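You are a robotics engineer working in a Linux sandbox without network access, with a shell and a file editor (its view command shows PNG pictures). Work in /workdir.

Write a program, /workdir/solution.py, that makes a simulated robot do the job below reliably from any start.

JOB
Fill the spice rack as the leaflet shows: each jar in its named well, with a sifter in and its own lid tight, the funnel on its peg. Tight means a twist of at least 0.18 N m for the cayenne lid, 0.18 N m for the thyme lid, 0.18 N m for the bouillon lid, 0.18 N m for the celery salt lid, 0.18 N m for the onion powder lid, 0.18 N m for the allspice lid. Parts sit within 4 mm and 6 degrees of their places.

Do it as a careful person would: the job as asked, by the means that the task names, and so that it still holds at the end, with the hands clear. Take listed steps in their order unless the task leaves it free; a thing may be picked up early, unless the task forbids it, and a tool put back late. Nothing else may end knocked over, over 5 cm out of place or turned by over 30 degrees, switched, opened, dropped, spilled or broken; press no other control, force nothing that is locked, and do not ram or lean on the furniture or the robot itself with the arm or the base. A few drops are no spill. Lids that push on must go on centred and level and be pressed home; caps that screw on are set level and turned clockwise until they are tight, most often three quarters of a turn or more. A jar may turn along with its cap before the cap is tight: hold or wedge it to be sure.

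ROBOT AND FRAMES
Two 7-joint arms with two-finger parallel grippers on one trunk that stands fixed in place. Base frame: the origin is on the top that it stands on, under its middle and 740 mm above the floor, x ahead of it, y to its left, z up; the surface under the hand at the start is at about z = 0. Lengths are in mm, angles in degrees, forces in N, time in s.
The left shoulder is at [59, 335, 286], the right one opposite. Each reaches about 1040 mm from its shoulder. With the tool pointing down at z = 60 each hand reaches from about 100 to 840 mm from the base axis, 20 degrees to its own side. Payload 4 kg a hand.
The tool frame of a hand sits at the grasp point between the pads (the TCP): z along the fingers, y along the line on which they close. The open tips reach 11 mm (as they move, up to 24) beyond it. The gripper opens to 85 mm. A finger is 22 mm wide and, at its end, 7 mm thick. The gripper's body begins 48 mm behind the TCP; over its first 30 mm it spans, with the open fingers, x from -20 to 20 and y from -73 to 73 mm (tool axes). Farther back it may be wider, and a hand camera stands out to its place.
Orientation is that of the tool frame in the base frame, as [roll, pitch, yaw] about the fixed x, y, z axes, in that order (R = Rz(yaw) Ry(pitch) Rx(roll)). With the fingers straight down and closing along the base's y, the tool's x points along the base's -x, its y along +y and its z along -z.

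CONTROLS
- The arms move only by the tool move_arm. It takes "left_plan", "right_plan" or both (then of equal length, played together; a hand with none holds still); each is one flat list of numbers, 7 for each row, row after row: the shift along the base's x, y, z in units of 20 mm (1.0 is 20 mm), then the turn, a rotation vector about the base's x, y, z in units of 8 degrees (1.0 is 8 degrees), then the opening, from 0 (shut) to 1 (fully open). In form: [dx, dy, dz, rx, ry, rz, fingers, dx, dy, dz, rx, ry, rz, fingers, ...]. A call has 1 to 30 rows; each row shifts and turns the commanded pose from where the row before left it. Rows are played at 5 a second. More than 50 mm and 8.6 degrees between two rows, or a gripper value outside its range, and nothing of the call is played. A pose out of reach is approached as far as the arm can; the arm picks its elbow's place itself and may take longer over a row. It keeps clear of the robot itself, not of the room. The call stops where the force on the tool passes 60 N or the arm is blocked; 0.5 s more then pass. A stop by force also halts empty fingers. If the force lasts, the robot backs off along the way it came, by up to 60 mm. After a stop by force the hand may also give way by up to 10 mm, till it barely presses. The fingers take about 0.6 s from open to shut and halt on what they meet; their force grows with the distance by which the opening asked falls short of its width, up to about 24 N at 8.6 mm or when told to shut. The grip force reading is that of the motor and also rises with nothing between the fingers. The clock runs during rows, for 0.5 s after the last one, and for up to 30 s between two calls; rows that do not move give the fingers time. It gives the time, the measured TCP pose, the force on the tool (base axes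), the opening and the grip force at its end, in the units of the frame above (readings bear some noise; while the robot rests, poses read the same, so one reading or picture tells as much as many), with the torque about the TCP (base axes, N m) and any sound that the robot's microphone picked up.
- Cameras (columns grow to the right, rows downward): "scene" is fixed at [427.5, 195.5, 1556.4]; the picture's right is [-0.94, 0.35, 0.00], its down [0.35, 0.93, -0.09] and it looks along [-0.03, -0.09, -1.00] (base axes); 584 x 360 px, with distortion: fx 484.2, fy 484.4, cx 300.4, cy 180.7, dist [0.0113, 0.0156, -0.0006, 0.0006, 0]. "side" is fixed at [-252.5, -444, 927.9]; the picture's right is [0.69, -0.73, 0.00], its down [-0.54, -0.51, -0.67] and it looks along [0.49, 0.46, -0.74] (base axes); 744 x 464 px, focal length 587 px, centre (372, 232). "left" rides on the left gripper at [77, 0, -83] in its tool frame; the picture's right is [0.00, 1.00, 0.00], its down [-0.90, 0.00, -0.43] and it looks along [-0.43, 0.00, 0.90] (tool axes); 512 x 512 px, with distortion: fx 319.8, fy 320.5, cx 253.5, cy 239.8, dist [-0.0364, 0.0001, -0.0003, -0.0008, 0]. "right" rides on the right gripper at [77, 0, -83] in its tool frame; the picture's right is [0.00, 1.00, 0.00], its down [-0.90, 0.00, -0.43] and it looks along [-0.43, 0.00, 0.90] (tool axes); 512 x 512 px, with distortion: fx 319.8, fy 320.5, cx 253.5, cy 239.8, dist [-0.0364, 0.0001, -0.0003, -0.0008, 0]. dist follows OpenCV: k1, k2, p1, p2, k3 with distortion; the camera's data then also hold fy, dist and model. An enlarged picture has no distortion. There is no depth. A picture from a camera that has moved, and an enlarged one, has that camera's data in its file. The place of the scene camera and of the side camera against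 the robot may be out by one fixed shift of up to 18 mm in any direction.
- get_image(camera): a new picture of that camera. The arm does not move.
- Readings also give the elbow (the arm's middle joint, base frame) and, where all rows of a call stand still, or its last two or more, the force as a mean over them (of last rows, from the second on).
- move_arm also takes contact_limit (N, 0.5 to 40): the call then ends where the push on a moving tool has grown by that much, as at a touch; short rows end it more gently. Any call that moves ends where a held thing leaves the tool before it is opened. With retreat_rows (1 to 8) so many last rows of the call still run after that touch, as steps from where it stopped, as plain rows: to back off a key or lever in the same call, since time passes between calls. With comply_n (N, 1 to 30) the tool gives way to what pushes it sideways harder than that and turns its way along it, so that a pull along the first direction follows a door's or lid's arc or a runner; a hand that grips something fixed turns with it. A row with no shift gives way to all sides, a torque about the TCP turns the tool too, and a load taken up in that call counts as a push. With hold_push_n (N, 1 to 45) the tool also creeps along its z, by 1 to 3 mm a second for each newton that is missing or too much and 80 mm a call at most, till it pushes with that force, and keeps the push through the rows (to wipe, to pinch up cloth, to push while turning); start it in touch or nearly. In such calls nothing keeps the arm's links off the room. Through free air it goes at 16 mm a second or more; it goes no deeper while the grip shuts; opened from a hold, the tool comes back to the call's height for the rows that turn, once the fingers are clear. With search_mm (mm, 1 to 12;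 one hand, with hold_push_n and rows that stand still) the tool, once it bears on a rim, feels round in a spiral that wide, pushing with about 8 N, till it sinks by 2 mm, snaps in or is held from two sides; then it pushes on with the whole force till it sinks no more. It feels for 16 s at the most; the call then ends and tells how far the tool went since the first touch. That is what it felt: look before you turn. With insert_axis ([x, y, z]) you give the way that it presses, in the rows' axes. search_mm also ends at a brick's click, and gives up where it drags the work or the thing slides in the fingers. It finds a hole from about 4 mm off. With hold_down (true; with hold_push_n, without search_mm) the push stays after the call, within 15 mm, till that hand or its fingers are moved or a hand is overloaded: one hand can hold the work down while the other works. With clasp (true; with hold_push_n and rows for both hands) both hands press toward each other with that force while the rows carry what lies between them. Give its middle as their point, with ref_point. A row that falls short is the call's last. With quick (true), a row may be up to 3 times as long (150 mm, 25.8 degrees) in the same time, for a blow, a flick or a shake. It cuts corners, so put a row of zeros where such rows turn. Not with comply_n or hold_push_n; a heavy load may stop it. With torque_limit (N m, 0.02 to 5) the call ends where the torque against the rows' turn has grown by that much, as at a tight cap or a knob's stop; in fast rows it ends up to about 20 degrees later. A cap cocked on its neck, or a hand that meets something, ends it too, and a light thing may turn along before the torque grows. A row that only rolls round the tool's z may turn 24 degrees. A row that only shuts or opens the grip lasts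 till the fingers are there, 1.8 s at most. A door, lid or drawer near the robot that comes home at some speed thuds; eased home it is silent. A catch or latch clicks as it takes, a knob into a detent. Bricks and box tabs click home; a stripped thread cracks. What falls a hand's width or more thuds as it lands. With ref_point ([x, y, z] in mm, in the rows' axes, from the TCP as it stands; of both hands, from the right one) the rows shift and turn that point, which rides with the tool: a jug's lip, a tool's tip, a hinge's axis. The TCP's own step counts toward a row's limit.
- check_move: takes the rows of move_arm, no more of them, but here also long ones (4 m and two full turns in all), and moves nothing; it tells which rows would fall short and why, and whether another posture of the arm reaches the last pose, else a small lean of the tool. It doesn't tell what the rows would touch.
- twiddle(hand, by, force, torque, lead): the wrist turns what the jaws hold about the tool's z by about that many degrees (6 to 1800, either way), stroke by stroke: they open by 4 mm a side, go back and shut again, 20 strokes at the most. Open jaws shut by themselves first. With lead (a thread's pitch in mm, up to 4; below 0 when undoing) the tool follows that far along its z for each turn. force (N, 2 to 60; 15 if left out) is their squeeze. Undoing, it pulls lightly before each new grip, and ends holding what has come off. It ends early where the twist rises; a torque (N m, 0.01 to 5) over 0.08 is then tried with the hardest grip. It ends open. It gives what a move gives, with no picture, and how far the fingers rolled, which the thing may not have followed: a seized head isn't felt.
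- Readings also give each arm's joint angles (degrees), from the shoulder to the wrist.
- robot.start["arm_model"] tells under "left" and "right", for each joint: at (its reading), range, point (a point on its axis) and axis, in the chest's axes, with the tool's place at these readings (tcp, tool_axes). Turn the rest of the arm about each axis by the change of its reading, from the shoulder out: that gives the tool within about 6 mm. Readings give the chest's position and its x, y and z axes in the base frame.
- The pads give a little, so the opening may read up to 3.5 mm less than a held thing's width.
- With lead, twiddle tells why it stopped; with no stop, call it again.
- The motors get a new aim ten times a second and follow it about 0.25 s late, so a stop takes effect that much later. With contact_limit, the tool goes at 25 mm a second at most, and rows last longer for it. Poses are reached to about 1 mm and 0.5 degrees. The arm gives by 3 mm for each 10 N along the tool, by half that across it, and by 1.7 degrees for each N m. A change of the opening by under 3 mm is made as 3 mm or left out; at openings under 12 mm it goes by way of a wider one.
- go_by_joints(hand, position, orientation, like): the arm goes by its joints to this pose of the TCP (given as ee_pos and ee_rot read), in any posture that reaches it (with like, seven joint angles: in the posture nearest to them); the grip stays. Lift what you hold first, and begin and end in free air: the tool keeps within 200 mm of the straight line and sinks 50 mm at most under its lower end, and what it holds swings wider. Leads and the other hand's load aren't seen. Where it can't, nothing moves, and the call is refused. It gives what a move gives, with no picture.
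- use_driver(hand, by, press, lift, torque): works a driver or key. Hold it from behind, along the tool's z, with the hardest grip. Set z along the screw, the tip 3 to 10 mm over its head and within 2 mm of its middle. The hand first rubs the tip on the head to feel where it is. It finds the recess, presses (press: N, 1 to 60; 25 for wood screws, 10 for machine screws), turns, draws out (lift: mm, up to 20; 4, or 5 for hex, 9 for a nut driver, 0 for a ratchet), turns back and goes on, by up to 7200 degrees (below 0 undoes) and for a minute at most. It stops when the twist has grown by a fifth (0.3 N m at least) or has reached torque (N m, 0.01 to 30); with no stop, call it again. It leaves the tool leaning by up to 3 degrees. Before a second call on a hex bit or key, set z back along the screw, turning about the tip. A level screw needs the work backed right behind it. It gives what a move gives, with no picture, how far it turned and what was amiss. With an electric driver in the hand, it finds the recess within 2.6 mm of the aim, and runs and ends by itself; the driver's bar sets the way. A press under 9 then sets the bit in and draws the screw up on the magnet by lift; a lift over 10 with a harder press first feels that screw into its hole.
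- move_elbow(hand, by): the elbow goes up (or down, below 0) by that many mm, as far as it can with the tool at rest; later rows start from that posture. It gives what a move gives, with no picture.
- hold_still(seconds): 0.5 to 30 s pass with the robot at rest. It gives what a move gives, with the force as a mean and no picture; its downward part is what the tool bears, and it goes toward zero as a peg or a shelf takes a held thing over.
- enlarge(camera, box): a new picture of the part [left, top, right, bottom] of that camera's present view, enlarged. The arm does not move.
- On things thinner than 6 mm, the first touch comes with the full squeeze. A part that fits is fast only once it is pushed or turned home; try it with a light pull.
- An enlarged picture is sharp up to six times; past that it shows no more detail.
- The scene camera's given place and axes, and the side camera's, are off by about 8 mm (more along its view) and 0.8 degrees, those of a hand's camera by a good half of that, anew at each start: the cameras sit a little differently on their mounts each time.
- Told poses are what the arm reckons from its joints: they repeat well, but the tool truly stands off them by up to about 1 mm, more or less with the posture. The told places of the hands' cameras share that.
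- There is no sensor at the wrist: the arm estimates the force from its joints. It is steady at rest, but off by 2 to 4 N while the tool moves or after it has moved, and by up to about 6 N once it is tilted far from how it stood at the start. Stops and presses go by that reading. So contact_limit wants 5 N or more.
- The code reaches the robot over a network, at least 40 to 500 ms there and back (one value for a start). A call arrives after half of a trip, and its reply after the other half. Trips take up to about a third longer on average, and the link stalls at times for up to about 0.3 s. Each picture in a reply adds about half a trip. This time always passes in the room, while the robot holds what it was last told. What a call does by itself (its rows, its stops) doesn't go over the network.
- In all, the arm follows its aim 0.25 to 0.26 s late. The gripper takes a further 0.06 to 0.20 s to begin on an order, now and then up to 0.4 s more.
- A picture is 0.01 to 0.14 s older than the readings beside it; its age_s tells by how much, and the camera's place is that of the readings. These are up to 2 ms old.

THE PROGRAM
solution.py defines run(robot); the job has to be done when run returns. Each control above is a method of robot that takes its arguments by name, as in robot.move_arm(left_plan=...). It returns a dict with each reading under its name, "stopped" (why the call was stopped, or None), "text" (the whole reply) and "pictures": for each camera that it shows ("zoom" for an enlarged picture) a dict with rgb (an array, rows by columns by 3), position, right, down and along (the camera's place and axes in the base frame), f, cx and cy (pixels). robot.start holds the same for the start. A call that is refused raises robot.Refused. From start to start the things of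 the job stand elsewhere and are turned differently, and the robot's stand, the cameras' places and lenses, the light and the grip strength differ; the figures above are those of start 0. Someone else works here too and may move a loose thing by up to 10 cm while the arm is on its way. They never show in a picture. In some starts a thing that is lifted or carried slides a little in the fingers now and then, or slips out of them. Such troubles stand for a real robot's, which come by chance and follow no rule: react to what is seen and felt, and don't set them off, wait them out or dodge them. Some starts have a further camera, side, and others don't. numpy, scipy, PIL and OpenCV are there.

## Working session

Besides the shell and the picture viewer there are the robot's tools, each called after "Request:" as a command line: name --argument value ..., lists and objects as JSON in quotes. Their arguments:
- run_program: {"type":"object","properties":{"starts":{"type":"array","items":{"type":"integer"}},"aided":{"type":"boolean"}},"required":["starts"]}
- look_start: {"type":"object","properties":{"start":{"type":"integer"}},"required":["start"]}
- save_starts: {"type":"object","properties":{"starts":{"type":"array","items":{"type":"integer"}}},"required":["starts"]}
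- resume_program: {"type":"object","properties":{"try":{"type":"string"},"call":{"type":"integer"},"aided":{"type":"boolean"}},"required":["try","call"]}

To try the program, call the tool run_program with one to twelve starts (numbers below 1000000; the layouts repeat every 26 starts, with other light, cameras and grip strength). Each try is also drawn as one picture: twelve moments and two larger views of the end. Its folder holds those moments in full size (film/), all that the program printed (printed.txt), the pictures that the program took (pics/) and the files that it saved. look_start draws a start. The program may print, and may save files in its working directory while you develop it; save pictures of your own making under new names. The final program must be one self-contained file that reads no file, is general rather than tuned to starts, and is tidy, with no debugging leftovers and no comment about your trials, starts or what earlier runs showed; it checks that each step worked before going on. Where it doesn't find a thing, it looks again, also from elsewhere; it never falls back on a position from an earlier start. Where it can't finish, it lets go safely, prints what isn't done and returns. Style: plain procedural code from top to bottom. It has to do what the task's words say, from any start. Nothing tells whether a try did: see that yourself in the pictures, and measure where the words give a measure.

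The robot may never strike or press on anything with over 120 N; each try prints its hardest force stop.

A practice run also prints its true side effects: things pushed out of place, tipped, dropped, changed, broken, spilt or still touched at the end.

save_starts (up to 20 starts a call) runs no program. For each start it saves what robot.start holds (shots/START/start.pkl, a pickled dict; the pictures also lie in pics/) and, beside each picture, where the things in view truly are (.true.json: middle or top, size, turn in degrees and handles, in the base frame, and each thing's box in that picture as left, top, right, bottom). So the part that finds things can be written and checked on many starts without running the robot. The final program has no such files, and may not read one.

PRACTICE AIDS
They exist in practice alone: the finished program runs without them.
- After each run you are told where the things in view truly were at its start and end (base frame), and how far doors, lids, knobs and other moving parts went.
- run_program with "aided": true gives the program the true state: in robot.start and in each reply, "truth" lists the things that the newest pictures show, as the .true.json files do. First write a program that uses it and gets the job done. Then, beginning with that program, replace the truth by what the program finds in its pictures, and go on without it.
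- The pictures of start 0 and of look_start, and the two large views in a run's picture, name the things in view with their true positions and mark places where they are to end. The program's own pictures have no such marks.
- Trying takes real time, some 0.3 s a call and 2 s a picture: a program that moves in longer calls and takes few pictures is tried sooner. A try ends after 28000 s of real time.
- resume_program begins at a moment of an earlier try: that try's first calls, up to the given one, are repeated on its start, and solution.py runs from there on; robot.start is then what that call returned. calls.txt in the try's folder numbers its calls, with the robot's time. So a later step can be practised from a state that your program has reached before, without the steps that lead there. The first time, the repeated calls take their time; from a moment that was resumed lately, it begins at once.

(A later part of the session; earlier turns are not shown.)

```bash
cd /workdir; cat src/1_model.py
```

```text
"""Fill the spice rack: jars into their wells, sifters in, lids tight, funnel on its peg.

Lengths are in mm and angles in degrees. A place on the table is (x, y, yaw), a tool pose is
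(position, rotation matrix). Everything is found with the two hand cameras.
"""
import itertools

import cv2
import numpy as np
from scipy.optimize import least_squares
from scipy.spatial.transform import Rotation

# ---------------------------------------------------------------------------------------------
# The parts and the robot
# ---------------------------------------------------------------------------------------------

# In the leaflet's order: colour of label and lid, colour of the spice, and the well's middle and
# rim height in the rack's frame (x toward the peg, y toward the high row).
SPICES = {
    "bouillon": ("yellow", "yellow", (38, 48, 62)),
    "thyme": ("green", "olive", (-32, 48, 62)),
    "cayenne": ("red", "red", (-102, 48, 62)),
    "allspice": ("orange", "brown", (38, -30, 30)),
    "onion powder": ("purple", "pale", (-32, -30, 30)),
    "celery salt": ("blue", "pale", (-102, -30, 30)),
}
WELL_HALF, WELL_DEPTH = 22.7, 18
PEG, PEG_RADIUS, PEG_TOP = (108, -30, 12), 8, 52
JAR_HALF, JAR_HEIGHT, SPICE_LEVEL = 22, 82, 74
LABEL_FACE, LABEL_HALF, LABEL_FOOT, LABEL_TOP = 22.2, 18.6, 21, 61
SIFTER_RADIUS, SIFTER_HEIGHT, PLUG_RADIUS, HOLE_RING, HOLE_RADIUS = 18.5, 15, 14.9, 9.2, 2.1
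LID_RADIUS, LID_HEIGHT = 22.3, 21
FUNNEL_RADIUS, FUNNEL_HEIGHT, SPOUT_BORE = 26.3, 50, 4.4

# Each kind as a column: half the side of a square one, the radius of a round one, the height.
SHAPES = {"jar": (JAR_HALF, 0, JAR_HEIGHT), "sifter": (0, SIFTER_RADIUS, SIFTER_HEIGHT),
          "lid": (0, LID_RADIUS, LID_HEIGHT), "funnel": (0, FUNNEL_RADIUS, FUNNEL_HEIGHT)}

# The round kinds as stacks of cones, each with the radius and height of its two ends.
PROFILES = {"sifter": [((PLUG_RADIUS, 0), (PLUG_RADIUS, 7.5)), ((SIFTER_RADIUS, 7.5), (SIFTER_RADIUS, SIFTER_HEIGHT))],
            "lid": [((LID_RADIUS, 0), (LID_RADIUS, LID_HEIGHT))],
            "funnel": [((FUNNEL_RADIUS, 0), (6.6, 27)), ((6.6, 27), (5.6, FUNNEL_HEIGHT))]}

# The pitch of each kind when it lies on its side.
LYING = {"jar": 90, "sifter": 90, "lid": 90, "funnel": 113}

# How each kind is taken: the finger tips' height on it, the opening on the way down, its width there.
GRIPS = {"jar": (50, 62, 44), "sifter": (9, 54, 36.8), "lid": (10.5, 62, 44.7), "funnel": (36, 40, 12.8)}
FIRST_LOOK, LAST_LOOK = 110, 45
LEANS = (-45, -30, -15, 0, 15, 30, 45, 60)

# How each kind is fitted: its seat's height over the jar's foot, how far over the seat it meets
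# the rim, how far over that it is aimed from, and the force in N that presses it home.
FITS = {"jar": (0, WELL_DEPTH, 55, 10), "sifter": (74.5, 7.5, 50, 25), "lid": (76.5, 13, 70, 10), "funnel": (0, 40, 60, 6)}
BELOW = {"sifter": "jar", "lid": "sifter"}
NUDGES = [np.array([[radius * np.cos(angle), radius * np.sin(angle), 0] for angle in np.arange(count) * 2 * np.pi / count])
          for radius, count in ((0, 1), (0, 1), (1.2, 5), (2.3, 8))]

# The lids: their order, the thread, the wrist's turn in one stroke and at least in all, and the twist in N m.
LID_ORDER = ("allspice", "onion powder", "celery salt", "bouillon", "thyme", "cayenne")
THREAD_LEAD, THREAD_DEPTH, STROKE, LEAST_TURN, TORQUE = 3, 5, 100, 240, 0.3

# Colours as (hue range, saturation range) in the plane of log(R/G) and log(G/B), once the
# table's wood has been balanced to WOOD.
WOOD = np.array([191.5, 160.5, 112.0])
COLOURS = {
    "red": ((-15, 28), (0.45, 9)),
    "orange": ((28, 60), (0.72, 9)),
    "yellow": ((64, 100), (0.6, 9)),
    "green": ((112, 175), (0.25, 9)),
    "blue": ((-170, -100), (0.25, 9)),
    "purple": ((-90, -20), (0.25, 9)),
    "olive": ((76, 125), (0.24, 0.7)),
    "brown": ((18, 49), (0.22, 0.7)),
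    "pale": ((45, 125), (0.06, 0.23)),
    "white": ((-181, 181), (0, 0.15)),
}

# How things differ from the wood in log(R/G), log(G/B) and log brightness: each label and spice,
# the sifters and the funnel.
PLAIN_TINTS = {"sifter": (-0.13, -0.26, 0.18), "funnel": (-0.1, -0.22, -0.08)}
TINTS = {
    "bouillon": ((0.13, 0.87, -0.65), (0.06, 0.56, -0.1)),
    "thyme": ((-0.43, 0.21, -0.9), (-0.12, 0.14, -0.4)),
    "cayenne": ((0.8, -0.09, -0.9), (0.74, 0.01, -0.54)),
    "allspice": ((0.6, 0.42, -0.9), (0.16, -0.01, -0.7)),
    "onion powder": ((0.22, -0.6, -0.85), (-0.11, -0.11, 0.24)),
    "celery salt": ((-0.33, -0.69, -0.85), (-0.13, -0.13, 0.13)),
}

HANDS = ("left", "right")
FULL_OPENING = 85
UPPER_ARM, FOREARM, WRIST = 421, 314, 310
CAMERA = (77, 0, -83)

# What is known at the moment: the robot's readings, the cameras' mounts and where things are.
world = {}


def spin(yaw):
    c, s = np.cos(np.radians(yaw)), np.sin(np.radians(yaw))
    return np.array([[c, -s, 0], [s, c, 0], [0, 0, 1]])


def turn(vector):
    return Rotation.from_rotvec(vector, degrees=True).as_matrix()


def wrap(angle, period=360):
    return (angle + period / 2) % period - period / 2


def placed(points, place):
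    """Points of a thing's own frame in the base frame."""
    return np.asarray(points, float) @ spin(place[2]).T + [place[0], place[1], 0]


def grid(*axes):
    return np.stack(np.meshgrid(*axes, indexing="ij"), -1).reshape(-1, len(axes)).astype(float)


def tip_reach(opening):
    """How far the finger tips stand beyond the TCP; they swing forward as they close."""
    return np.sqrt(57.5 ** 2 - (opening / 2 - 5.7) ** 2) - 33


def gripper_boxes(opening):
    """The gripper as boxes (x range, y range, z range) in the tool frame."""
    pad, tip = opening / 2, tip_reach(opening)
    finger = [((-11, 11), (pad, pad + 7), (tip - 8, tip)),
              ((-11, 11), (pad, pad + 14), (tip - 40, tip - 8)),
              ((-15, 15), (pad + 2, pad + 31), (tip - 57, tip - 40)),
              ((-15, 15), (pad + 10, max(pad + 33, 58)), (-55, tip - 57)),
              ((-15, 15), (40, max(pad + 33, 68)), (-85, -55))]
    mirrored = [(x, (-y[1], -y[0]), z) for x, y, z in finger]
    body = [((-20, 20), (-42, 42), (-100, -48)),
            ((-55, -30), (-20, 20), (-120, -82)),
            ((62, 100), (-15, 15), (-116, -83)),
            ((35, 80), (-47, 47), (-168, -137))]
    return finger + mirrored + body
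```

```bash
cd /workdir; cat src/2_vision.py
```

```text
# ---------------------------------------------------------------------------------------------
# Pictures
# ---------------------------------------------------------------------------------------------

def wood_colour(pictures):
    """The commonest warm colour in these pictures, which is the table's."""
    rgb = np.vstack([p["rgb"][:280:3, ::3].reshape(-1, 3) for p in pictures]).astype(float)
    rgb = rgb[(rgb.max(1) < 250) & (rgb.min(1) > 25)]
    ratios = np.log(rgb[:, :2] / rgb[:, 1:])
    steps = np.array([0.01, 0.015])
    edges = [np.arange(0.03, 0.4, steps[0]), np.arange(0.15, 0.7, steps[1])]
    counts = cv2.GaussianBlur(np.histogramdd(ratios, edges)[0], (0, 0), 1.5)
    i, j = np.unravel_index(counts.argmax(), counts.shape)
    peak = np.array([edges[0][i], edges[1][j]]) + steps / 2
    near = (abs(ratios - peak) < 3.2 * steps).all(1)
    return np.median(rgb[near], 0) if near.any() else WOOD


def mounted(view, mount):
    """The view with its camera moved by mount: a shift and a turn in the camera's own axes."""
    place, axes = view["told"]
    return dict(view, place=place + axes @ mount[:3], axes=axes @ turn(mount[3:]))


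def project(view, points):
    q = (np.asarray(points, float) - view["place"]) @ view["axes"]
    depth = np.maximum(q[..., 2], 0.01)
    x, y = q[..., 0] / depth, q[..., 1] / depth
    k1, k2, p1, p2, k3 = view["dist"]
    r = np.minimum(x * x + y * y, 3)
    gain = 1 + r * (k1 + r * (k2 + r * k3))
    xy = np.clip(x * y, -3, 3)
    u = x * gain + 2 * p1 * xy + p2 * (r + 2 * np.minimum(x * x, 3))
    v = y * gain + 2 * p2 * xy + p1 * (r + 2 * np.minimum(y * y, 3))
    return np.clip(np.stack([u, v], -1) * view["focal"] + view["centre"], -9000, 9000)


def sample(image, pixels):
    """Interpolated values of an image at an array of pixel positions; 0 outside."""
    flat = pixels.reshape(-1, 2).astype(np.float32)
    rows = np.pad(flat, ((0, -len(flat) % 512), (0, 0))).reshape(-1, 512, 2)
    values = cv2.remap(image.astype(np.float32, copy=False), rows, None, cv2.INTER_LINEAR)
    return values.reshape(-1, *image.shape[2:])[:len(flat)].reshape(pixels.shape[:-1] + image.shape[2:])


def in_sight(view, points):
    return sample(view["open"], project(view, points)) > 0.9


def make_view(picture, wood, mount, tool, opening):
    """A hand camera's picture with its geometry, its colour maps and what the fingers leave open."""
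    rgb = cv2.GaussianBlur(picture["rgb"].astype(np.float32), (0, 0), 0.7)
    rgb *= (WOOD / wood).astype(np.float32)
    axes = Rotation.from_matrix(np.array([picture[k] for k in ("right", "down", "along")]).T)
    view = mounted({"rgb": rgb, "told": (np.array(picture["position"], float), axes.as_matrix()),
                    "focal": np.array([picture["f"], picture.get("fy", picture["f"])]),
                    "centre": np.array([picture["cx"], picture["cy"]]),
                    "dist": picture.get("dist", np.zeros(5))}, mount)
    log = np.log(rgb + 12)
    a, b = log[..., 0] - log[..., 1] - 0.02, log[..., 1] - log[..., 2] - 0.07
    hue, saturation = np.degrees(np.arctan2(b, a)), np.hypot(a, b)
    for colour, (hues, saturations) in COLOURS.items():
        view[colour] = (hue > hues[0]) & (hue <= hues[1]) & (saturation >= saturations[0]) & (saturation < saturations[1])
    view["white"] &= rgb[..., 1] > 70
    hidden = np.zeros(rgb.shape[:2], np.uint8)
    for box in gripper_boxes(opening)[:11]:
        corners = project(view, grid(*box) @ tool[1].T + tool[0])
        cv2.fillConvexPoly(hidden, cv2.convexHull(corners.astype(np.int32)), 1)
    hidden[[0, -1]] = hidden[:, [0, -1]] = 1
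    view["open"] = cv2.dilate(hidden, np.ones((9, 9), np.uint8)) == 0
    return view


def table_cells(view, z, step):
    """A level grid at height z under the view, with each cell's pixel."""
    half = min(1.5 * (view["place"][2] - z), 650)
    middle = view["place"][:2] + np.clip(0.8 * view["axes"][:2, 2] * view["place"][2], -300, 300)
    span = np.arange(-half, half, step)
    cells = grid(middle[0] + span, middle[1] + span, [z]).reshape(len(span), len(span), 3)
    return cells, np.vstack([project(view, rows).astype(np.float32) for rows in np.array_split(cells, 16)])


def peaks(score, least, spacing):
    """Indices of the local maxima of a map, best first."""
    smooth = cv2.GaussianBlur(score, (0, 0), 1.0)
    top = cv2.dilate(smooth, np.ones((2 * spacing + 1,) * 2, np.uint8))
    found = []
    for cell in sorted(np.argwhere((smooth >= top) & (score > least)), key=lambda c: -smooth[tuple(c)]):
        if all(abs(cell - other).max() > spacing for other in found):
            found.append(cell)
    return [tuple(cell) for cell in found]


def ring_kernel(inner, outer, step):
    span = np.arange(-int(outer / step), int(outer / step) + 1) * step
    radius = np.hypot(span[:, None], span)
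    kernel = ((radius >= inner) & (radius <= outer)).astype(np.float32)
    return kernel / kernel.sum()


def disc_seeds(view, colour, cells, pixels, radius, step):
    """Middles of level discs of that colour and radius."""
    patch = sample(view[colour] & view["open"], pixels)
    inside = cv2.filter2D(patch, -1, ring_kernel(0, radius, step))
    outside = cv2.filter2D(patch, -1, ring_kernel(radius + 12, radius + 22, step))
    score = np.where(inside > 0.4, inside - 0.7 * outside, 0).astype(np.float32)
    return [cells[cell][:2] for cell in peaks(score, 0.33, int(18 / step))[:14]]


# ---------------------------------------------------------------------------------------------
# Fitting outlines to edges. An outline is an array with a row for each point on it: the point,
# its tangent, a point inside the shape, and the colour change that marks the inside (zeros: any).
# ---------------------------------------------------------------------------------------------

BRIGHTER = np.array([0.2, 0.2, 0.6])
DARKER = np.array([-0.33, -0.33, -0.33])
ANY = np.zeros(3)


def richer(colour):
    hue = np.radians(np.mean(COLOURS[colour][0]))
    return np.array([np.cos(hue), np.sin(hue) - np.cos(hue), -np.sin(hue)])


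def outline(points, tangents, inside, cue):
    return np.stack(np.broadcast_arrays(points, tangents, np.asarray(inside, float), cue), 1)


def segment(start, end, inside, cue, count):
    start, end = np.array(start, float), np.array(end, float)
    points = start + np.linspace(0.12, 0.88, count)[:, None] * (end - start)
    return outline(points, (end - start) / np.linalg.norm(end - start), inside, cue)


def rectangle(middle, half_x, half_y, cue, counts):
    corners = [np.add(middle, (x * half_x, y * half_y, 0)) for x, y in ((-1, -1), (1, -1), (1, 1), (-1, 1))]
    return np.vstack([segment(corners[i], corners[(i + 1) % 4], middle, cue, counts[i % 2]) for i in range(4)])


def arc(radius, z, cue, middle=0, half=180, count=36):
    angles = np.radians(middle + half * (2 * (np.arange(count) + 0.5) / count - 1))
    out = np.stack([np.cos(angles), np.sin(angles), 0 * angles], 1)
    return outline(radius * out + [0, 0, z], np.cross([0, 0, 1], out), (0, 0, z), cue)


def moved(shape, shift):
    return shape + np.outer([1, 0, 1, 0], shift)


def posed(points, pose):
    """Points of a thing's frame at the pose (x, y, z, roll, pitch, yaw)."""
    return points @ (spin(pose[5]) @ turn([pose[3], pose[4], 0])).T + pose[:3]


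def standing(place, z=0):
    return np.array([place[0], place[1], z, 0, 0, place[2]], float)


def cones(kind):
    return [np.vstack([arc(radius, z, ANY, count=20)[:, 0] for radius, z in ends]) for ends in PROFILES[kind]]


def body_points(kind):
    """Points all round a thing, in its own frame."""
    if kind == "jar":
        return grid(*[np.linspace(-JAR_HALF, JAR_HALF, 5)] * 2, np.linspace(0, JAR_HEIGHT, 5))
    return np.vstack(cones(kind))


def middle_of(kind, pose):
    return posed(np.array([0, 0, SHAPES[kind][2] / 2]), pose)


def lowest(kind, pose):
    return posed(body_points(kind), pose)[:, 2].min()


def centred(kind, middle, pitch, yaw):
    """The pose of a thing with its middle at that point."""
    pose = np.array([0, 0, 0, 0, pitch, yaw], float)
    return pose + [*(middle - middle_of(kind, pose)), 0, 0, 0]


def resting(kind, spot, pitch, yaw):
    """The pose of a thing with its middle over a spot on which it rests."""
    pose = centred(kind, spot, pitch, yaw)
    return pose + [0, 0, spot[2] - lowest(kind, pose), 0, 0, 0]


def turned_over(kind, pose):
    return centred(kind, middle_of(kind, pose), wrap(pose[4] + 180), pose[5])


def hiding(view, things):
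    """The view without the parts that these things cover."""
    hidden = np.zeros(view["open"].shape, np.uint8)
    for thing in things:
        pixels = project(view, posed(body_points(thing["kind"]), thing["pose"]))
        cv2.fillConvexPoly(hidden, cv2.convexHull(pixels.astype(np.int32)), 1)
    return dict(view, open=view["open"] & (cv2.dilate(hidden, np.ones((7, 7), np.uint8)) == 0))


def find_edges(view, shape, pose, reach):
    """For each outline point the nearest strong edge within reach pixels: pixel, normal, strength."""
    pixels, ahead, inside = (project(view, posed(p, pose))
                             for p in (shape[:, 0], shape[:, 0] + shape[:, 1], shape[:, 2]))
    normals = (ahead - pixels)[:, ::-1] * [1, -1]
    normals /= np.linalg.norm(normals, axis=1, keepdims=True) + 1e-9
    normals *= np.where(((pixels - inside) * normals).sum(1) < 0, -1, 1)[:, None]
    steps = np.arange(-np.ceil(reach) - 1.5, np.ceil(reach) + 1.6, 0.5)
    profile = sample(view["rgb"], pixels[:, None] + steps[:, None] * normals[:, None])
    change = (profile[:, :-4] - profile[:, 4:]) / (profile.mean(1, keepdims=True) + 12)
    cue = shape[:, 3]
    response = np.where(cue.any(1)[:, None], (change * cue[:, None]).sum(2), np.linalg.norm(change, axis=2) / 1.7)
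    steps = steps[2:-2]
    before, here, after = response[:, :-2], response[:, 1:-1], response[:, 2:]
    crest = np.where((here >= before) & (here > after), here, 0)
    best = (crest * np.exp(-0.5 * (steps[1:-1] / reach) ** 2)).argmax(1)
    rows = np.arange(len(best))
    before, here, after = before[rows, best], here[rows, best], after[rows, best]
    offset = steps[best + 1] + 0.25 * np.clip((before - after) / np.minimum(before - 2 * here + after, -1e-6), -2, 2)
    return pixels + offset[:, None] * normals, normals, crest[rows, best] * (sample(view["open"], pixels) > 0.9)


def edge_misses(view, shape, pose, edges):
    return ((project(view, posed(shape[:, 0], pose)) - edges[0]) * edges[1]).sum(1)


def fit_outline(view, shape, pose, doubt, reach, weakest=0.05):
    """Move a thing's pose until its outline lies on the picture's edges.

    doubt says how far off each of the six figures may be (0: fixed), reach how far in mm to look
    for edges at first. Gives the pose and the share of the visible outline that found its edge.
    """
    pose, doubt = np.array(pose, float), np.array(doubt, float)
    free, guess = doubt > 0, pose.copy()
    pixels_per_mm = view["focal"][0] / np.linalg.norm(posed(shape[:, 0].mean(0), pose) - view["place"])
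    reach = max(reach * pixels_per_mm, 2.0)
    for width in (reach, max(reach * 0.6, 2.0), max(reach * 0.3, 1.5), 1.5):
        edges = find_edges(view, shape, pose, width)
        good = edges[2] > weakest
        if good.sum() < 8:
            return pose, 0.0
        weights = np.sqrt(np.minimum(edges[2] / (4 * weakest), 1)) * good
        for _ in range(4):
            misses = edge_misses(view, shape, pose, edges)
            slopes = np.array([edge_misses(view, shape, pose + 0.05 * step, edges) - misses
                               for step in np.eye(6)[free]]).T / 0.05
            trust = weights ** 2 / (1 + (misses / (0.4 * width)) ** 2) / width ** 2
            normal = slopes.T @ (slopes * trust[:, None]) + np.diag(doubt[free] ** -2)
            pull = slopes.T @ (trust * misses) + (pose - guess)[free] / doubt[free] ** 2
            pose[free] -= np.linalg.solve(normal, pull)
    on_edge = good & (abs(edge_misses(view, shape, pose, edges)) < max(1.0, 0.6 * pixels_per_mm))
    seen = in_sight(view, posed(shape[:, 0], pose)).sum()
    return pose, on_edge.sum() / max(seen, min(0.4 * len(shape), 30))


def share(view, colour, points):
    """The share of the visible points that have this colour."""
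    pixels = project(view, points)
    seen = sample(view["open"], pixels)
    return (sample(view[colour], pixels) * seen).sum(-1) / np.maximum(seen.sum(-1), 0.3 * seen.shape[-1])


def camera_from(view, pose):
    """The camera's position in a thing's own frame."""
    return (view["place"] - pose[:3]) @ spin(pose[5]) @ turn([pose[3], pose[4], 0])


def bearing(vector):
    return np.degrees(np.arctan2(vector[1], vector[0]))


# ---------------------------------------------------------------------------------------------
# Finding the things
# ---------------------------------------------------------------------------------------------

def label_middle(spice):
    return np.add(SPICES[spice][2], (0, -35.1, 0))


def rack_outline(empty_wells=tuple(SPICES)):
    parts = [rectangle(label_middle(s), 30.8, 6.9, richer(SPICES[s][0]), (8, 3)) for s in SPICES]
    parts += [rectangle(SPICES[s][2], WELL_HALF, WELL_HALF, DARKER, (4, 4)) for s in empty_wells]
    return np.vstack(parts)


def label_points(spice):
    return label_middle(spice) + grid(np.linspace(-28, 28, 8), [-4, 4], [0])


def find_rack(view):
    """The rack's place from its row of coloured labels, with a score from 0 to 1."""
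    best = (0.0, None)
    yaws = np.arange(0, 360, 3.0)
    spins = np.array([spin(yaw) for yaw in yaws])
    for spice in ("thyme", "cayenne", "onion powder", "celery salt"):
        middle = label_middle(spice)
        cells, pixels = table_cells(view, middle[2], 3)
        patch = cv2.morphologyEx(sample(view[SPICES[spice][0]], pixels), cv2.MORPH_CLOSE, np.ones((3, 3)))
        _, _, stats, centres = cv2.connectedComponentsWithStats((patch > 0.4).astype(np.uint8))
        for area, (column, row) in zip(stats[1:, 4], centres[1:]):
            if 35 < area < 190:
                seed = cells[int(round(row)), int(round(column))]
                origins = seed - spins @ middle
                shares = [sample(view[SPICES[s][0]], project(view, origins[:, None] + label_points(s) @ spins.transpose(0, 2, 1))).mean(1)
                          for s in SPICES]
                scores = np.minimum(shares, 0.7).mean(0) / 0.7
                i = scores.argmax()
                if scores[i] > best[0]:
                    best = (scores[i], np.array([*origins[i, :2], yaws[i]]))
    return best


def find_leaflet(views, rack):
    """The middle of the leaflet's foot, with its y pointing to the wall, and a score from 0 to 1."""
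    step, best = 5, (0.0, None)
    span = np.arange(-600, 601, step)
    along, across = np.meshgrid(np.arange(-260, 261, step), np.arange(-30, 31, step), indexing="ij")
    parts = [(across >= 10) & (abs(along) < 195), (across <= -10) & (abs(along) < 195),
             (abs(across) <= 10) & (along > 220), (abs(across) <= 10) & (along < -220)]
    for yaw in rack[2] + np.r_[-40:41:2, 140:221:2]:
        cells = placed(grid(span, span[90:], [0]), (*rack[:2], yaw)).reshape(len(span), -1, 3)[:, 40:115]
        pixels = [project(view, cells) for view in views]
        seen = sum(sample(view["open"], p) for view, p in zip(views, pixels))
        white = sum(sample(view["white"] & view["open"], p) for view, p in zip(views, pixels)) / np.maximum(seen, 0.01)
        other = np.minimum(seen, 1) * (1 - white)
        paper, front, end, other_end = (cv2.filter2D(image, -1, (part / part.sum()).astype(np.float32))
                                        for image, part in zip((white, other, other, other), parts))
        score = (paper * front * (1 + end + other_end) / 3)[70:-70]
        cell = np.unravel_index(score.argmax(), score.shape)
        if score[cell] > best[0]:
            best = (score[cell], np.array([*cells[70:-70][cell][:2], yaw]))
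    return best


def peg_outline():
    plate = [(76, -80, 12), (140, -80, 12), (140, 80, 12), (76, 80, 12)]
    return np.vstack([segment(plate[i], plate[i + 1], PEG, ANY, count) for i, count in enumerate((6, 14, 6))]
                     + [moved(arc(PEG_RADIUS, 0, DARKER, count=16), PEG)])


def lid_outline(camera, colour):
    near = bearing(camera)
    if np.hypot(*camera[:2]) < 1.2 * LID_RADIUS:
        return arc(LID_RADIUS - 0.4, LID_HEIGHT - 0.6, richer(colour))
    half = np.degrees(np.arccos(LID_RADIUS / np.hypot(*camera[:2])))
    return np.vstack([arc(LID_RADIUS - 0.4, LID_HEIGHT - 0.6, richer(colour), near + 180, 180 - half, 26),
                      arc(LID_RADIUS, 0.3, richer(colour), near, half, 20)])


def sifter_outline(camera):
    near = bearing(camera)
    return np.vstack([arc(SIFTER_RADIUS, SIFTER_HEIGHT, BRIGHTER, near + 180, 115, 30),
                      arc(SIFTER_RADIUS, SIFTER_HEIGHT, BRIGHTER, near, 65, 10)])


def hole_middles():
    return np.vstack([(0, 0, SIFTER_HEIGHT), arc(HOLE_RING, SIFTER_HEIGHT, ANY, count=8)[:, 0]])


def holes_outline():
    return np.vstack([moved(arc(HOLE_RADIUS, 0, DARKER, count=8), middle) for middle in hole_middles()])


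def funnel_outline():
    return np.vstack([arc(FUNNEL_RADIUS, 1, ANY), arc(SPOUT_BORE, FUNNEL_HEIGHT, DARKER, count=12)])


def faces_toward(camera):
    """Yaws of the jar's four faces, each with how squarely the camera sees its outside."""
    views = [(yaw, (camera - [0, 0, 41]) @ spin(yaw) - [JAR_HALF, 0, 0]) for yaw in (0, 90, 180, 270)]
    return [(yaw, ray[0] / np.linalg.norm(ray)) for yaw, ray in views]


def jar_outline(camera, cue):
    """The labels' edges: all of those that face the camera, and the tops of the others through the glass."""
    parts = []
    for yaw, facing in faces_toward(camera):
        low, high = (np.array([[LABEL_FACE, y, z] for y in (-LABEL_HALF, LABEL_HALF)]) @ spin(yaw).T
                     for z in (LABEL_FOOT, LABEL_TOP))
        middle = (low + high).mean(0) / 2
        if facing > 0.1:
            parts += [segment(*high, middle, cue, 12), segment(*low, middle, cue, 8)]
            parts += [segment(low[i], high[i], middle, cue, 7) for i in (0, 1)]
        else:
            parts.append(segment(*high, middle, ANY, 8))
    return np.vstack(parts)


def patches(kind, spice, camera, lying):
    """A thing as convex patches of one tint each, in the order in which they hide each other."""
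    if kind != "jar":
        return [(points, TINTS[spice][0] if spice else PLAIN_TINTS[kind]) for points in cones(kind)]
    label, filling = np.array(TINTS[spice])
    sheet = grid([LABEL_FACE], [-LABEL_HALF, LABEL_HALF], [LABEL_FOOT, LABEL_TOP])
    fronts, backs = ([spin(yaw).T for yaw, facing in faces_toward(camera) if side * facing > 0] for side in (1, -1))
    glass = [(grid([-21, 21], [-21, 21], [0, 66]), (-0.02, -0.02, -0.2))] + [(sheet @ face, (-0.05, -0.05, -1.1)) for face in backs]
    contents, labels = grid([-18, 18], [-18, 18], [4, 63]), [(sheet @ face, label) for face in fronts]
    if lying:
        neck = np.vstack([arc(16, z, ANY, count=12)[:, 0] for z in (63, JAR_HEIGHT)])
        lettering = 0.5 * label - (0, 0, 0.6) if SPICES[spice][0] == "yellow" else 0.3 * label - (0.08, 0.15, -0.15)
        return ([(neck, (-0.04, -0.03, -0.25))] + glass + [(contents, 0.9 * filling - (0, 0, 0.35))] + labels
                + [(grid([LABEL_FACE], [-15, 15], [40, 50]) @ face, lettering) for face in fronts])
    return glass + [(contents, 0.55 * filling - (0, 0, 0.65)), (contents[1::2], 0.7 * filling - (0.03, 0.05, 0.2)),
                    (arc(15.5, SPICE_LEVEL, ANY, count=12)[:, 0], filling)] + labels


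def paint_sums(view, kind, spice, poses, reach):
    """For each pose, shifted by up to reach steps of 2 mm, what picture and paint have in common and in all."""
    camera, weight = view["place"], np.float32([1, 1, 0.5])
    corners = np.vstack([posed(body_points(kind), pose) for pose in poses])
    level = corners[:, 2].max() - 8

    def flat(points):
        return camera[:2] + (points - camera)[:, :2] * (camera[2] - level) / (camera[2] - np.minimum(points[:, 2:], level + 8))

    corner, size = flat(corners).min(0) - 6, (np.ptp(flat(corners), axis=0) / 2).astype(int) + 6
    cells = grid(*(corner[i] + 0.5 + 2 * np.arange(-reach, size[i] + reach) for i in (0, 1)), [level])
    pixels = project(view, cells.reshape(*size + 2 * reach, 3))
    seen, log = sample(view["open"], pixels), np.log(sample(view["rgb"], pixels) + 12)
    sums = np.zeros((len(poses), 2, 2 * reach + 1, 2 * reach + 1))
    if seen.mean() < 0.2:
        return sums
    tints = np.dstack([log[..., 0] - log[..., 1] - 0.17, log[..., 1] - log[..., 2] - 0.33,
                       log.mean(2) - np.percentile(log.mean(2)[seen > 0.5], 60)]) * weight * seen[..., None]
    for i, pose in enumerate(poses):
        canvas = np.zeros((*2 * size, 4), np.float32)
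        for points, tint in patches(kind, spice, camera_from(view, pose), pose[4] != 0):
            hull = cv2.convexHull((16 * (flat(posed(points, pose)) - corner)[:, ::-1]).astype(np.int32))
            cv2.fillConvexPoly(canvas, hull, (*np.multiply(tint, weight).tolist(), 1), shift=4)
        canvas = cv2.resize(canvas, None, fx=0.5, fy=0.5, interpolation=cv2.INTER_AREA)
        painted, counts = cv2.GaussianBlur(canvas[..., :3], (0, 0), 0.6), cv2.dilate(canvas[..., 3], np.ones((5, 5)))
        common, of_picture, of_paint = (cv2.matchTemplate(image, template, cv2.TM_CCORR) for image, template in (
            (tints, painted), ((tints ** 2).sum(2), counts), (seen, (painted ** 2).sum(2))))
        sums[i] = common, of_picture + np.maximum(of_paint, 0.7 * (painted ** 2).sum())
    return sums


def match_paint(views, kind, spice, poses, search):
    """Match a painted thing to the pictures near these poses: the best pose and its likeness, about 1 if true."""
    reach = int(search / 2)
    sums = sum(paint_sums(view, kind, spice, poses, reach) for view in views)
    likeness = 2.2 * sums[:, 0] / (sums[:, 1] + 1e-6)
    i, *cell = np.unravel_index(likeness.argmax(), likeness.shape)
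    return poses[i] + [*2 * (np.array(cell) - reach), 0, 0, 0, 0], float(likeness.max())


def silhouette(view, kind, pose):
    """The outline of a round thing against what lies behind it."""
    parts, pieces = cones(kind), []
    hulls = [project(view, posed(points, pose)).astype(np.float32) for points in parts]
    for points, pixels in zip(parts, hulls):
        corners = points[cv2.convexHull(pixels, returnPoints=False)[:, 0]]
        pieces += [segment(start, end, points.mean(0), ANY, int(np.linalg.norm(end - start) / 6) + 1)
                   for start, end in zip(corners, np.roll(corners, 1, 0))]
    shape = np.vstack(pieces)
    depths = [max(cv2.pointPolygonTest(cv2.convexHull(pixels), point.tolist(), True) for pixels in hulls)
              for point in project(view, posed(shape[:, 0], pose))]
    return shape[np.array(depths) < 0.3]


def match_resting(views, kind, spice, spot):
    """The best pose of a thing that rests near a spot, flat or on its side, and how sure that is."""
    ways = [(0, range(0, 90 if kind == "jar" else 1, 9)), (LYING[kind], range(0, 360, 15))] + [(180, [0])] * (kind == "sifter")
    matches = []
    for pitch, yaws in ways:
        pose, _ = match_paint(views, kind, spice, [resting(kind, spot, pitch, yaw) for yaw in yaws], 22)
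        nearer = np.r_[middle_of(kind, pose)[:2], spot[2]]
        pose, score = match_paint(views, kind, spice, [resting(kind, nearer, pitch, pose[5] + yaw) for yaw in range(-9, 10, 3)], 6)
        if kind == "sifter" and pitch % 180 == 0:
            fits = [measure(view, kind, spice, pose, (8, 8, 0, 0, 0, 0), 6)[1] for view in views]
        elif kind != "jar":
            fits = [fit_outline(view, silhouette(view, kind, pose), pose, (2, 2, 1, 0, 4, 4), 2.5, 0.08)[1] for view in views]
        else:
            fits = [score]
        matches.append((pose, (score + np.mean(fits)) / 2))
    return max(matches, key=lambda match: match[1])


def brightness(view, points):
    return np.log(sample(view["rgb"], project(view, points)).mean(-1) + 12)


def match_holes(view, pose, reach):
    """Shift and turn a sifter's pose until its nine holes lie on dark spots; also gives their contrast."""
    span = np.arange(-reach, reach + 0.1, 0.8)
    shifts, best = grid(span, span, [0]), (pose, 0.0)
    between = np.vstack([arc(radius, SIFTER_HEIGHT, ANY, count=8)[:, 0] for radius in (4.6, 14)])
    for yaw in range(0, 45, 6):
        dark, light = (brightness(view, posed(shifts[:, None] + points @ spin(yaw).T, pose))
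                       for points in (hole_middles(), between))
        contrast = np.percentile(light, 25, axis=1) - (dark.mean(1) + np.percentile(dark, 75, axis=1)) / 2
        i = contrast.argmax()
        if contrast[i] > best[1]:
            best = (np.array([*posed(shifts[i], pose), *pose[3:5] @ spin(yaw)[:2, :2], pose[5] + yaw]), contrast[i])
    return best


def measure(view, kind, spice, pose, doubt, reach):
    """A thing's pose from its edges, starting at a pose near it, and the share of them that fit."""
    camera = camera_from(view, pose)
    if kind == "jar":
        pose, _ = fit_outline(view, jar_outline(camera, richer(SPICES[spice][0])), pose, doubt, reach)
        return fit_outline(view, jar_outline(camera, ANY), pose, doubt, 1)
    if kind == "lid":
        return fit_outline(view, lid_outline(camera, SPICES[spice][0]), pose, doubt, reach, 0.08)
    if kind == "funnel":
        return fit_outline(view, funnel_outline(), pose, doubt, reach, 0.035)
    if camera[2] < 0:
        return fit_outline(view, arc(PLUG_RADIUS - 0.8, 0, BRIGHTER), pose, doubt, reach)
    if np.linalg.norm(camera) < 260:
        turned, contrast = match_holes(view, pose, reach)
        if contrast > 0.2:
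            return fit_outline(view, holes_outline(), turned, (*doubt[:3], *[max(doubt[3:5])] * 2, 5), 0.8)
    return fit_outline(view, sifter_outline(camera), pose, doubt, reach)


def hollowness(view, pose):
    """The share of a lid's top that is darker just inside the rim, as its open end is."""
    inside, rim = (brightness(view, posed(arc(radius, LID_HEIGHT, ANY)[:, 0], pose)) for radius in (16.5, 20.8))
    return np.mean(inside < rim - 0.15)


def funnel_contrast(view, pose):
    """The share of a funnel's rim that is darker than the table beside it, if its bore is darker still."""
    inside, outside = (brightness(view, posed(arc(radius, z, ANY)[:, 0], pose)) for radius, z in ((21, 4), (32, 0)))
    bore = brightness(view, posed(np.array([[0, 0, FUNNEL_HEIGHT]]), pose))[0]
    return np.mean(inside < outside - 0.06) * (bore < np.median(inside) - 0.15)


def funnel_seeds(view, cells, pixels, step):
    """Dark dots of the size of the spout's bore, each over a dim disc."""
    patch = np.log(sample(view["rgb"][..., 2].copy(), pixels) + 12)
    dot = cv2.morphologyEx(patch, cv2.MORPH_CLOSE, (ring_kernel(0, 6.5, step) > 0).astype(np.uint8)) - patch
    dot = cv2.filter2D(dot * (sample(view["open"], pixels) > 0.9), -1, ring_kernel(0, 2.5, step))
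    score = dot - 4 * cv2.filter2D(dot, -1, ring_kernel(7, 20, step))
    seeds = [cells[cell][:2] for cell in peaks(score, 0.15, int(10 / step))[:60]]
    return [seed for seed in seeds if funnel_contrast(view, standing((*seed, 0))) > 0.5]


def recognise(view, kind, spice, place, yaws):
    """The pose of a thing that stands on the table near a place, and how sure that is, about 1 at best."""
    if kind == "jar":
        return match_paint([view], kind, spice, [standing((*place[:2], yaw)) for yaw in yaws], 22)
    pose, fit = measure(view, kind, spice, standing((*place[:2], 0)), (8, 8, 0, 0, 0, 0), 3 if kind == "funnel" else 6)
    _, radius, height = SHAPES[kind]
    if kind == "funnel":
        likeness = funnel_contrast(view, pose)
    else:
        likeness = share(view, SPICES[spice][0] if spice else "white", posed(arc(0.82 * radius, height, ANY)[:, 0], pose))
    return pose, fit * min(likeness / 0.75, 1)


def find_things(view):
    """All that looks like one of the loose things in this view, each with its score."""
    step = 2.0
    high, low = (table_cells(view, z, step) for z in (SPICE_LEVEL, 16))
    seeds = {("sifter", None): disc_seeds(view, "white", *low, SIFTER_RADIUS, step),
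             ("funnel", None): funnel_seeds(view, *table_cells(view, FUNNEL_HEIGHT, step), step)}
    for spice, (colour, filling, _) in SPICES.items():
        seeds["jar", spice] = disc_seeds(view, filling, *high, 17, step)
        seeds["lid", spice] = disc_seeds(view, colour, *low, LID_RADIUS, step)
    found = []
    for (kind, spice), places in seeds.items():
        for place in places:
            pose, score = recognise(view, kind, spice, place, np.arange(0, 90, 9))
            if score > 0.55:
                found.append({"kind": kind, "spice": spice, "pose": pose, "score": score, "camera": view["place"]})
    return found
```

```bash
cd /workdir; cat src/3_motion.py
```

```text
# ---------------------------------------------------------------------------------------------
# Keeping clear. A solid is a rounded rectangle drawn out along its z: (middle, axes, half sizes,
# corner radius). A stance is (x, y, z, azimuth of the camera, lean about the closing line).
# ---------------------------------------------------------------------------------------------

def heading(azimuth, lean):
    return spin(azimuth) @ np.diag([1.0, -1, -1]) @ turn([0, lean, 0])


def tool_at(stance):
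    return np.asarray(stance[:3], float), heading(stance[3], stance[4])


def backed(stance, distance):
    """The stance drawn back along the tool's own axis."""
    return np.asarray(stance, float) - [*(distance * heading(stance[3], stance[4])[:, 2]), 0, 0]


def raised(stance, height):
    return np.asarray(stance, float) + [0, 0, height, 0, 0]


def block(place, xs, ys, zs, radius=0):
    low, high = np.array([xs, ys, zs], float).T
    return placed((low + high) / 2, place), spin(place[2]), (high - low) / 2, radius


def rod(start, end, radius):
    start, end = np.array(start, float), np.array(end, float)
    axes = np.linalg.svd([end - start])[2][::-1].T
    return (start + end) / 2, axes, np.array([0, 0, np.linalg.norm(end - start) / 2]), radius


def distances(points, solid):
    middle, axes, half, radius = solid
    q = abs((points - middle) @ axes) - half
    flat = np.hypot(*np.maximum(q[..., :2], 0).T).T + np.minimum(q[..., :2].max(-1), 0) - radius
    return np.hypot(np.maximum(flat, 0), np.maximum(q[..., 2], 0)) + np.minimum(np.maximum(flat, q[..., 2]), 0)


def thing_solid(thing):
    pose = thing["pose"]
    half, radius, height = SHAPES[thing["kind"]]
    return middle_of(thing["kind"], pose), spin(pose[5]) @ turn([0, pose[4], 0]), np.array([half, half, height / 2]), radius


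def rack_solids(rack):
    return [block(rack, (-140, 140), (-80, 80), (0, PEG[2])), block(rack, (-140, 76), (-80, 3), (0, 30)),
            block(rack, (-140, 76), (3, 80), (0, 62)), block(rack, (PEG[0],) * 2, (PEG[1],) * 2, (0, PEG_TOP), 6)]


def leaflet_solids(leaflet):
    """The leaning sheet with its prop."""
    axes = spin(leaflet[2]) @ turn([62, 0, 0])
    sheet = placed([0, 0, 0], leaflet) + axes @ [0, 150, -15], axes, np.array([215, 155, 20]), 0
    return [sheet, block(leaflet, (-215, 215), (110, 200), (0, 200))]


def wall():
    return block(world["leaflet"], (-2000, 2000), (215, 600), (0, 1500))


def shoulder(hand):
    return np.array([60.0, 332 if hand == "left" else -332, 286])


MAST = rod((-12, 0, 105), (-200, 0, 850), 19)
TABLE = block((0, 0, 0), (-2000, 2000), (-2000, 2000), (-500, 0))


def fixtures():
    """What stays where it is: the camera mast, the arms' columns, the rack, the leaflet and the next work places."""
    solids = [block((0, 0, 0), (-116, 73), (-30, 30), (80, 110)), rod((0, 0, 0), (0, 0, 50), 50),
              rod((0, 0, 0), (0, 0, 100), 35), MAST]
    solids += [rod(shoulder(hand) * [1, 1, 0], shoulder(hand) + [0, 0, 50], 52) for hand in HANDS]
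    if world["rack"] is not None:
        solids += rack_solids(world["rack"]) + leaflet_solids(world["leaflet"]) + [wall()]
        solids += [block((*world["rack"][:2], world["leaflet"][2]), xs, (-2000, 2000), (0, 285)) for xs in ((-2000, -610), (610, 2000))]
    return solids


def arm_solids(hand):
    position, axes = tool(hand)
    elbow, wrist = reading(hand, "elbow"), position - WRIST * axes[:, 2]
    return [rod(shoulder(hand), elbow, 60), rod(elbow, wrist, 55), rod(wrist, position + 25 * axes[:, 2], 100)]


def obstacles(apart_from=None):
    return fixtures() + [thing_solid(thing) for thing in world["things"] if not thing["hand"] and thing is not apart_from]


def box_points(box, spacing):
    return grid(*(np.linspace(low, high, int(np.ceil((high - low) / spacing)) + 1) for low, high in box))


def hand_points(opening, thing=None):
    """Points all over the hand, and over a thing that it holds, in the tool frame."""
    boxes = gripper_boxes(opening)
    points = [box_points(box, 12) for box in boxes[:10]] + [box_points(box, 24) for box in boxes[10:]]
    points += [arc(40 if z > -170 else 55, z, ANY, count=12)[:, 0] for z in range(-100, -WRIST - 50, -35)]
    if thing:
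        offset, lean = thing["grip"]
        points.append(body_points(thing["kind"]) @ heading(0, lean) + offset)
    return np.vstack(points)


def clearance(stances, points, solids):
    """The least distance from the hand's points to any solid in each of these stances."""
    cloud = np.array([points @ axes.T + position for position, axes in map(tool_at, stances)])
    middles = (cloud.max(1) + cloud.min(1)) / 2
    spread = np.linalg.norm(cloud - middles[:, None], axis=2).max(1)
    least = np.full(len(cloud), 60.0)
    for solid in solids:
        near = distances(middles, solid) - spread < least
        if near.any():
            least[near] = np.minimum(least[near], distances(cloud[near], solid).min(1))
    return least


def around_shoulder(hand, radius, around, height, turned=0):
    """An upright stance; around counts outward from straight ahead."""
    around *= 1 if hand == "left" else -1
    return np.array([*(shoulder(hand) + spin(around) @ [radius, 0, 0])[:2], height, around + turned, 0])


def wrist_from_shoulder(hand, stance):
    return backed(stance, WRIST)[:3] - shoulder(hand)


def wrist_turn(hand, stance):
    """The camera's azimuth against the direction from the shoulder to the wrist."""
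    return wrap(stance[3] - bearing(wrist_from_shoulder(hand, stance)))


def arm_angles(wrist):
    """The upper arm's tilt from upright and the elbow's bend, with the elbow straight over the arm."""
    span = np.linalg.norm(wrist)
    at_shoulder = np.arccos((UPPER_ARM ** 2 + span ** 2 - FOREARM ** 2) / (2 * UPPER_ARM * span))
    bend = np.arccos((span ** 2 - UPPER_ARM ** 2 - FOREARM ** 2) / (2 * UPPER_ARM * FOREARM))
    return np.degrees([np.arccos(wrist[2] / span) - at_shoulder, bend])


def arm_allows(hand, stance, margin=0):
    """Whether the wrist is neither too near the shoulder nor too far, with the arm clear of the mast."""
    wrist = wrist_from_shoulder(hand, stance)
    if not 244 + 2 * margin < np.linalg.norm(wrist) < 728 - margin:
        return False
    elbow = spin(bearing(wrist)) @ turn([0, arm_angles(wrist)[0], 0]) @ [0, 0, UPPER_ARM]
    return distances(shoulder(hand) + np.linspace([elbow / 2, elbow], [elbow, wrist], 8), MAST).min() > 55 + margin


def in_reach(hand, stance):
    wrist = wrist_from_shoulder(hand, stance)
    return (np.hypot(*wrist[:2]) > 130 and abs(bearing(wrist)) < 155 and abs(wrist_turn(hand, stance)) <= 150
            and arm_allows(hand, stance, 6))


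# ---------------------------------------------------------------------------------------------
# Moving
# ---------------------------------------------------------------------------------------------

def other_hand(hand):
    return HANDS[1 - HANDS.index(hand)]


def call(control, **arguments):
    try:
        reply = getattr(world["robot"], control)(**arguments)
    except world["robot"].Refused as refusal:
        return {"stopped": f"refused: {refusal}"}
    world["readings"].update(reply)
    return reply


def reading(hand, name):
    return np.array(world["readings"][hand + "_" + name], float)


def tool(hand):
    return reading(hand, "ee_pos"), Rotation.from_euler("xyz", reading(hand, "ee_rot"), degrees=True).as_matrix()


def stance_of(hand):
    position, axes = tool(hand)
    return np.array([*position, bearing(axes[:, 1]) + 90, np.degrees(np.arctan2(axes[2, 0], -axes[2, 2]))])


def turn_now(hand):
    """The wrist's present turn, counted the way that its last joint is wound."""
    joint = reading(hand, "joint angles")[6] * (-1 if hand == "left" else 1)
    return joint + wrap(wrist_turn(hand, stance_of(hand)) - joint)


def rows_through(hand, poses, opening):
    rows, (position, axes) = [], tool(hand)
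    for next_position, next_axes in poses:
        rotation = Rotation.from_matrix(next_axes @ axes.T).as_rotvec(degrees=True)
        count = int(max(np.linalg.norm(next_position - position) / 49.5, np.linalg.norm(rotation) / 8.5)) + 1
        rows += [[*(next_position - position) / 20 / count, *rotation / 8 / count, opening / FULL_OPENING]] * count
        position, axes = next_position, next_axes
    return np.array(rows)


def play(hand, stances, **options):
    """Take the tool through these stances; gives why it stopped short, or None."""
    rows = rows_through(hand, map(tool_at, stances), world["opening"][hand])
    for first in range(0, len(rows), 30):
        stopped = call("move_arm", **{hand + "_plan": rows[first:first + 30].ravel().tolist()}, **options)["stopped"]
        if stopped:
            return stopped
    return None


def line(start, end, step=45):
    start, end = np.array(start, float), np.array(end, float)
    end[3] = start[3] + wrap(end[3] - start[3])
    count = int(max(np.linalg.norm((end - start)[:3]) / step, np.hypot(*(end - start)[3:]) / 8)) + 1
    return list(np.linspace(start, end, count + 1)[1:])


def slide(hand, stance, step=45, **options):
    """Go straight to a stance nearby."""
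    return play(hand, line(stance_of(hand), stance, step), **options)


def set_fingers(hand, opening):
    world["opening"][hand] = opening
    call("move_arm", **{hand + "_plan": [0, 0, 0, 0, 0, 0, opening / FULL_OPENING]})


def square_elbow(hand):
    """Bring the elbow back over the arm if it has wandered off and the empty hand has room to sway."""
    stance, side = stance_of(hand), -1 if hand == "left" else 1
    drift = abs(reading(hand, "joint angles")[2])
    if drift < 25 or held(hand) or not in_reach(hand, stance):
        return
    if world["rack"] is not None and distances(stance[:3], wall()) < 2.5 * drift:
        return
    if clearance([stance], hand_points(FULL_OPENING), obstacles() + arm_solids(other_hand(hand)))[0] < 45:
        return
    wrist = wrist_from_shoulder(hand, stance)
    lift, bend = arm_angles(wrist)
    joints = np.round([side * bearing(wrist), lift, 0, bend, 0, 180 - lift - bend, side * wrist_turn(hand, stance)], 1)
    call("go_by_joints", hand=hand, position=stance[:3].tolist(), orientation=reading(hand, "ee_rot").tolist(), like=joints.tolist())


def swing(hand, start, end, first_turn, draw_in):
    """Stances along which the wrist swings round the shoulder, drawn in by so much on the way."""
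    ends = []
    for stance, turned in ((start, first_turn), (end, wrist_turn(hand, end))):
        wrist = wrist_from_shoulder(hand, stance)
        ends.append([np.hypot(*wrist[:2]), bearing(wrist), wrist[2], turned, stance[4]])
    shares = np.linspace(0, 1, 81)
    radius, around, height, turned, lean = np.linspace(*ends, len(shares)).T
    around = np.interp(shares, (draw_in / 1500, 1 - draw_in / 1500), around[[0, -1]])
    least = np.sqrt(np.maximum(265 ** 2 - height ** 2, 140 ** 2))
    radius -= np.clip(radius - least, 0, draw_in * np.minimum(1.5 * np.sin(np.pi * shares), 1))
    wrists = shoulder(hand) + np.stack([radius * np.cos(np.radians(around)), radius * np.sin(np.radians(around)), height], 1)
    fine = np.array([backed(s, -WRIST) for s in np.column_stack([wrists, around + turned, lean])])
    steps = np.diff(fine, axis=0)
    effort = np.r_[0, np.cumsum(np.maximum(np.linalg.norm(steps[:, :3], axis=1) / 47, np.hypot(*steps[:, 3:].T) / 8.1))]
    marks = np.linspace(0, effort[-1], int(effort[-1]) + 2)[1:]
    return list(np.array([np.interp(marks, effort, column) for column in fine.T]).T)


def passable(hand, stances, points, solids, room):
    return all(arm_allows(hand, s) for s in stances) and clearance(stances, points, solids).min() >= room


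def way_up(hand, stance, level, points, solids):
    """Where the hand gets clear to from a stance on rising to a level: along its axis, straight up or aslant."""
    if stance[2] >= level:
        return stance
    room = min(clearance([stance], points, solids)[0] - 2, 8)
    axis = heading(*stance[3:])[:, 2]
    inward = bearing(-wrist_from_shoulder(hand, stance))
    slants = [spin(inward + turned) @ [0.6, 0, 1] for turned in (0, 45, -45, 90, -90, 135, -135, 180)]
    for direction in [axis / axis[2], np.array([0, 0, 1])] + slants:
        top = stance + [*direction * (level - stance[2]), 0, 0]
        if passable(hand, line(stance, top, 12), points, solids, room) and clearance([top], points, solids)[0] > 25:
            return top
    return None


def hop(hand, start, goal, first_turn, points, solids):
    """Stances that lead up from the start, across and down to the goal, as low as may be; or None."""
    for level in (0, 110, 170, 240, 320, 420):
        up, down = (way_up(hand, stance, level, points, solids) for stance in (start, goal))
        if up is None or down is None:
            continue
        room = np.clip(clearance([up, down], points, solids).min() - 2, 15, 30)
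        for draw_in in (0, 120, 300):
            across = swing(hand, up, down, first_turn + wrap(wrist_turn(hand, up) - first_turn), draw_in)
            if passable(hand, across, points, solids, room):
                return line(start, up) * (up is not start) + across + line(down, goal) * (down is not goal)
    return None


def route(hand, goal):
    """Stances that lead to the goal well clear of everything known, if need be round the mast; or None."""
    start = stance_of(hand)
    points = hand_points(max(world["opening"][hand], reading(hand, "grip_width")), held(hand))
    solids = obstacles() + arm_solids(other_hand(hand)) + [TABLE]
    if clearance([goal], points, solids)[0] < 0:
        return None
    stances = hop(hand, start, goal, turn_now(hand), points, solids)
    for radius, around in ((260, -150), (420, -150), (260, -60)):
        via = around_shoulder(hand, radius, around, 260)
        if not stances and in_reach(hand, via) and clearance([via], points, solids)[0] > 30:
            first = hop(hand, start, via, turn_now(hand), points, solids)
            second = first and hop(hand, via, goal, 0, points, solids)
            stances = second and first + second
    return stances


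def travel(hand, goal):
    """Go to a stance anywhere, in stages so that the elbow can't wander far; tells whether the tool got there."""
    stances = route(hand, np.asarray(goal, float))
    if stances is None:
        return False
    swung = np.array([bearing(wrist_from_shoulder(hand, stance)) for stance in stances])
    stages = np.flatnonzero(np.diff(abs(swung - swung[0]) // 45)) + 1
    for stage in np.split(np.array(stances), [] if held(hand) else stages):
        stopped = play(hand, stage)
        if stopped:
            break
        square_elbow(hand)
    miss = stance_of(hand) - goal
    return np.linalg.norm(miss[:3]) < 6 and abs(wrap(miss[3:])).max() < 3


def held(hand):
    return next((thing for thing in world["things"] if thing["hand"] == hand), None)
```

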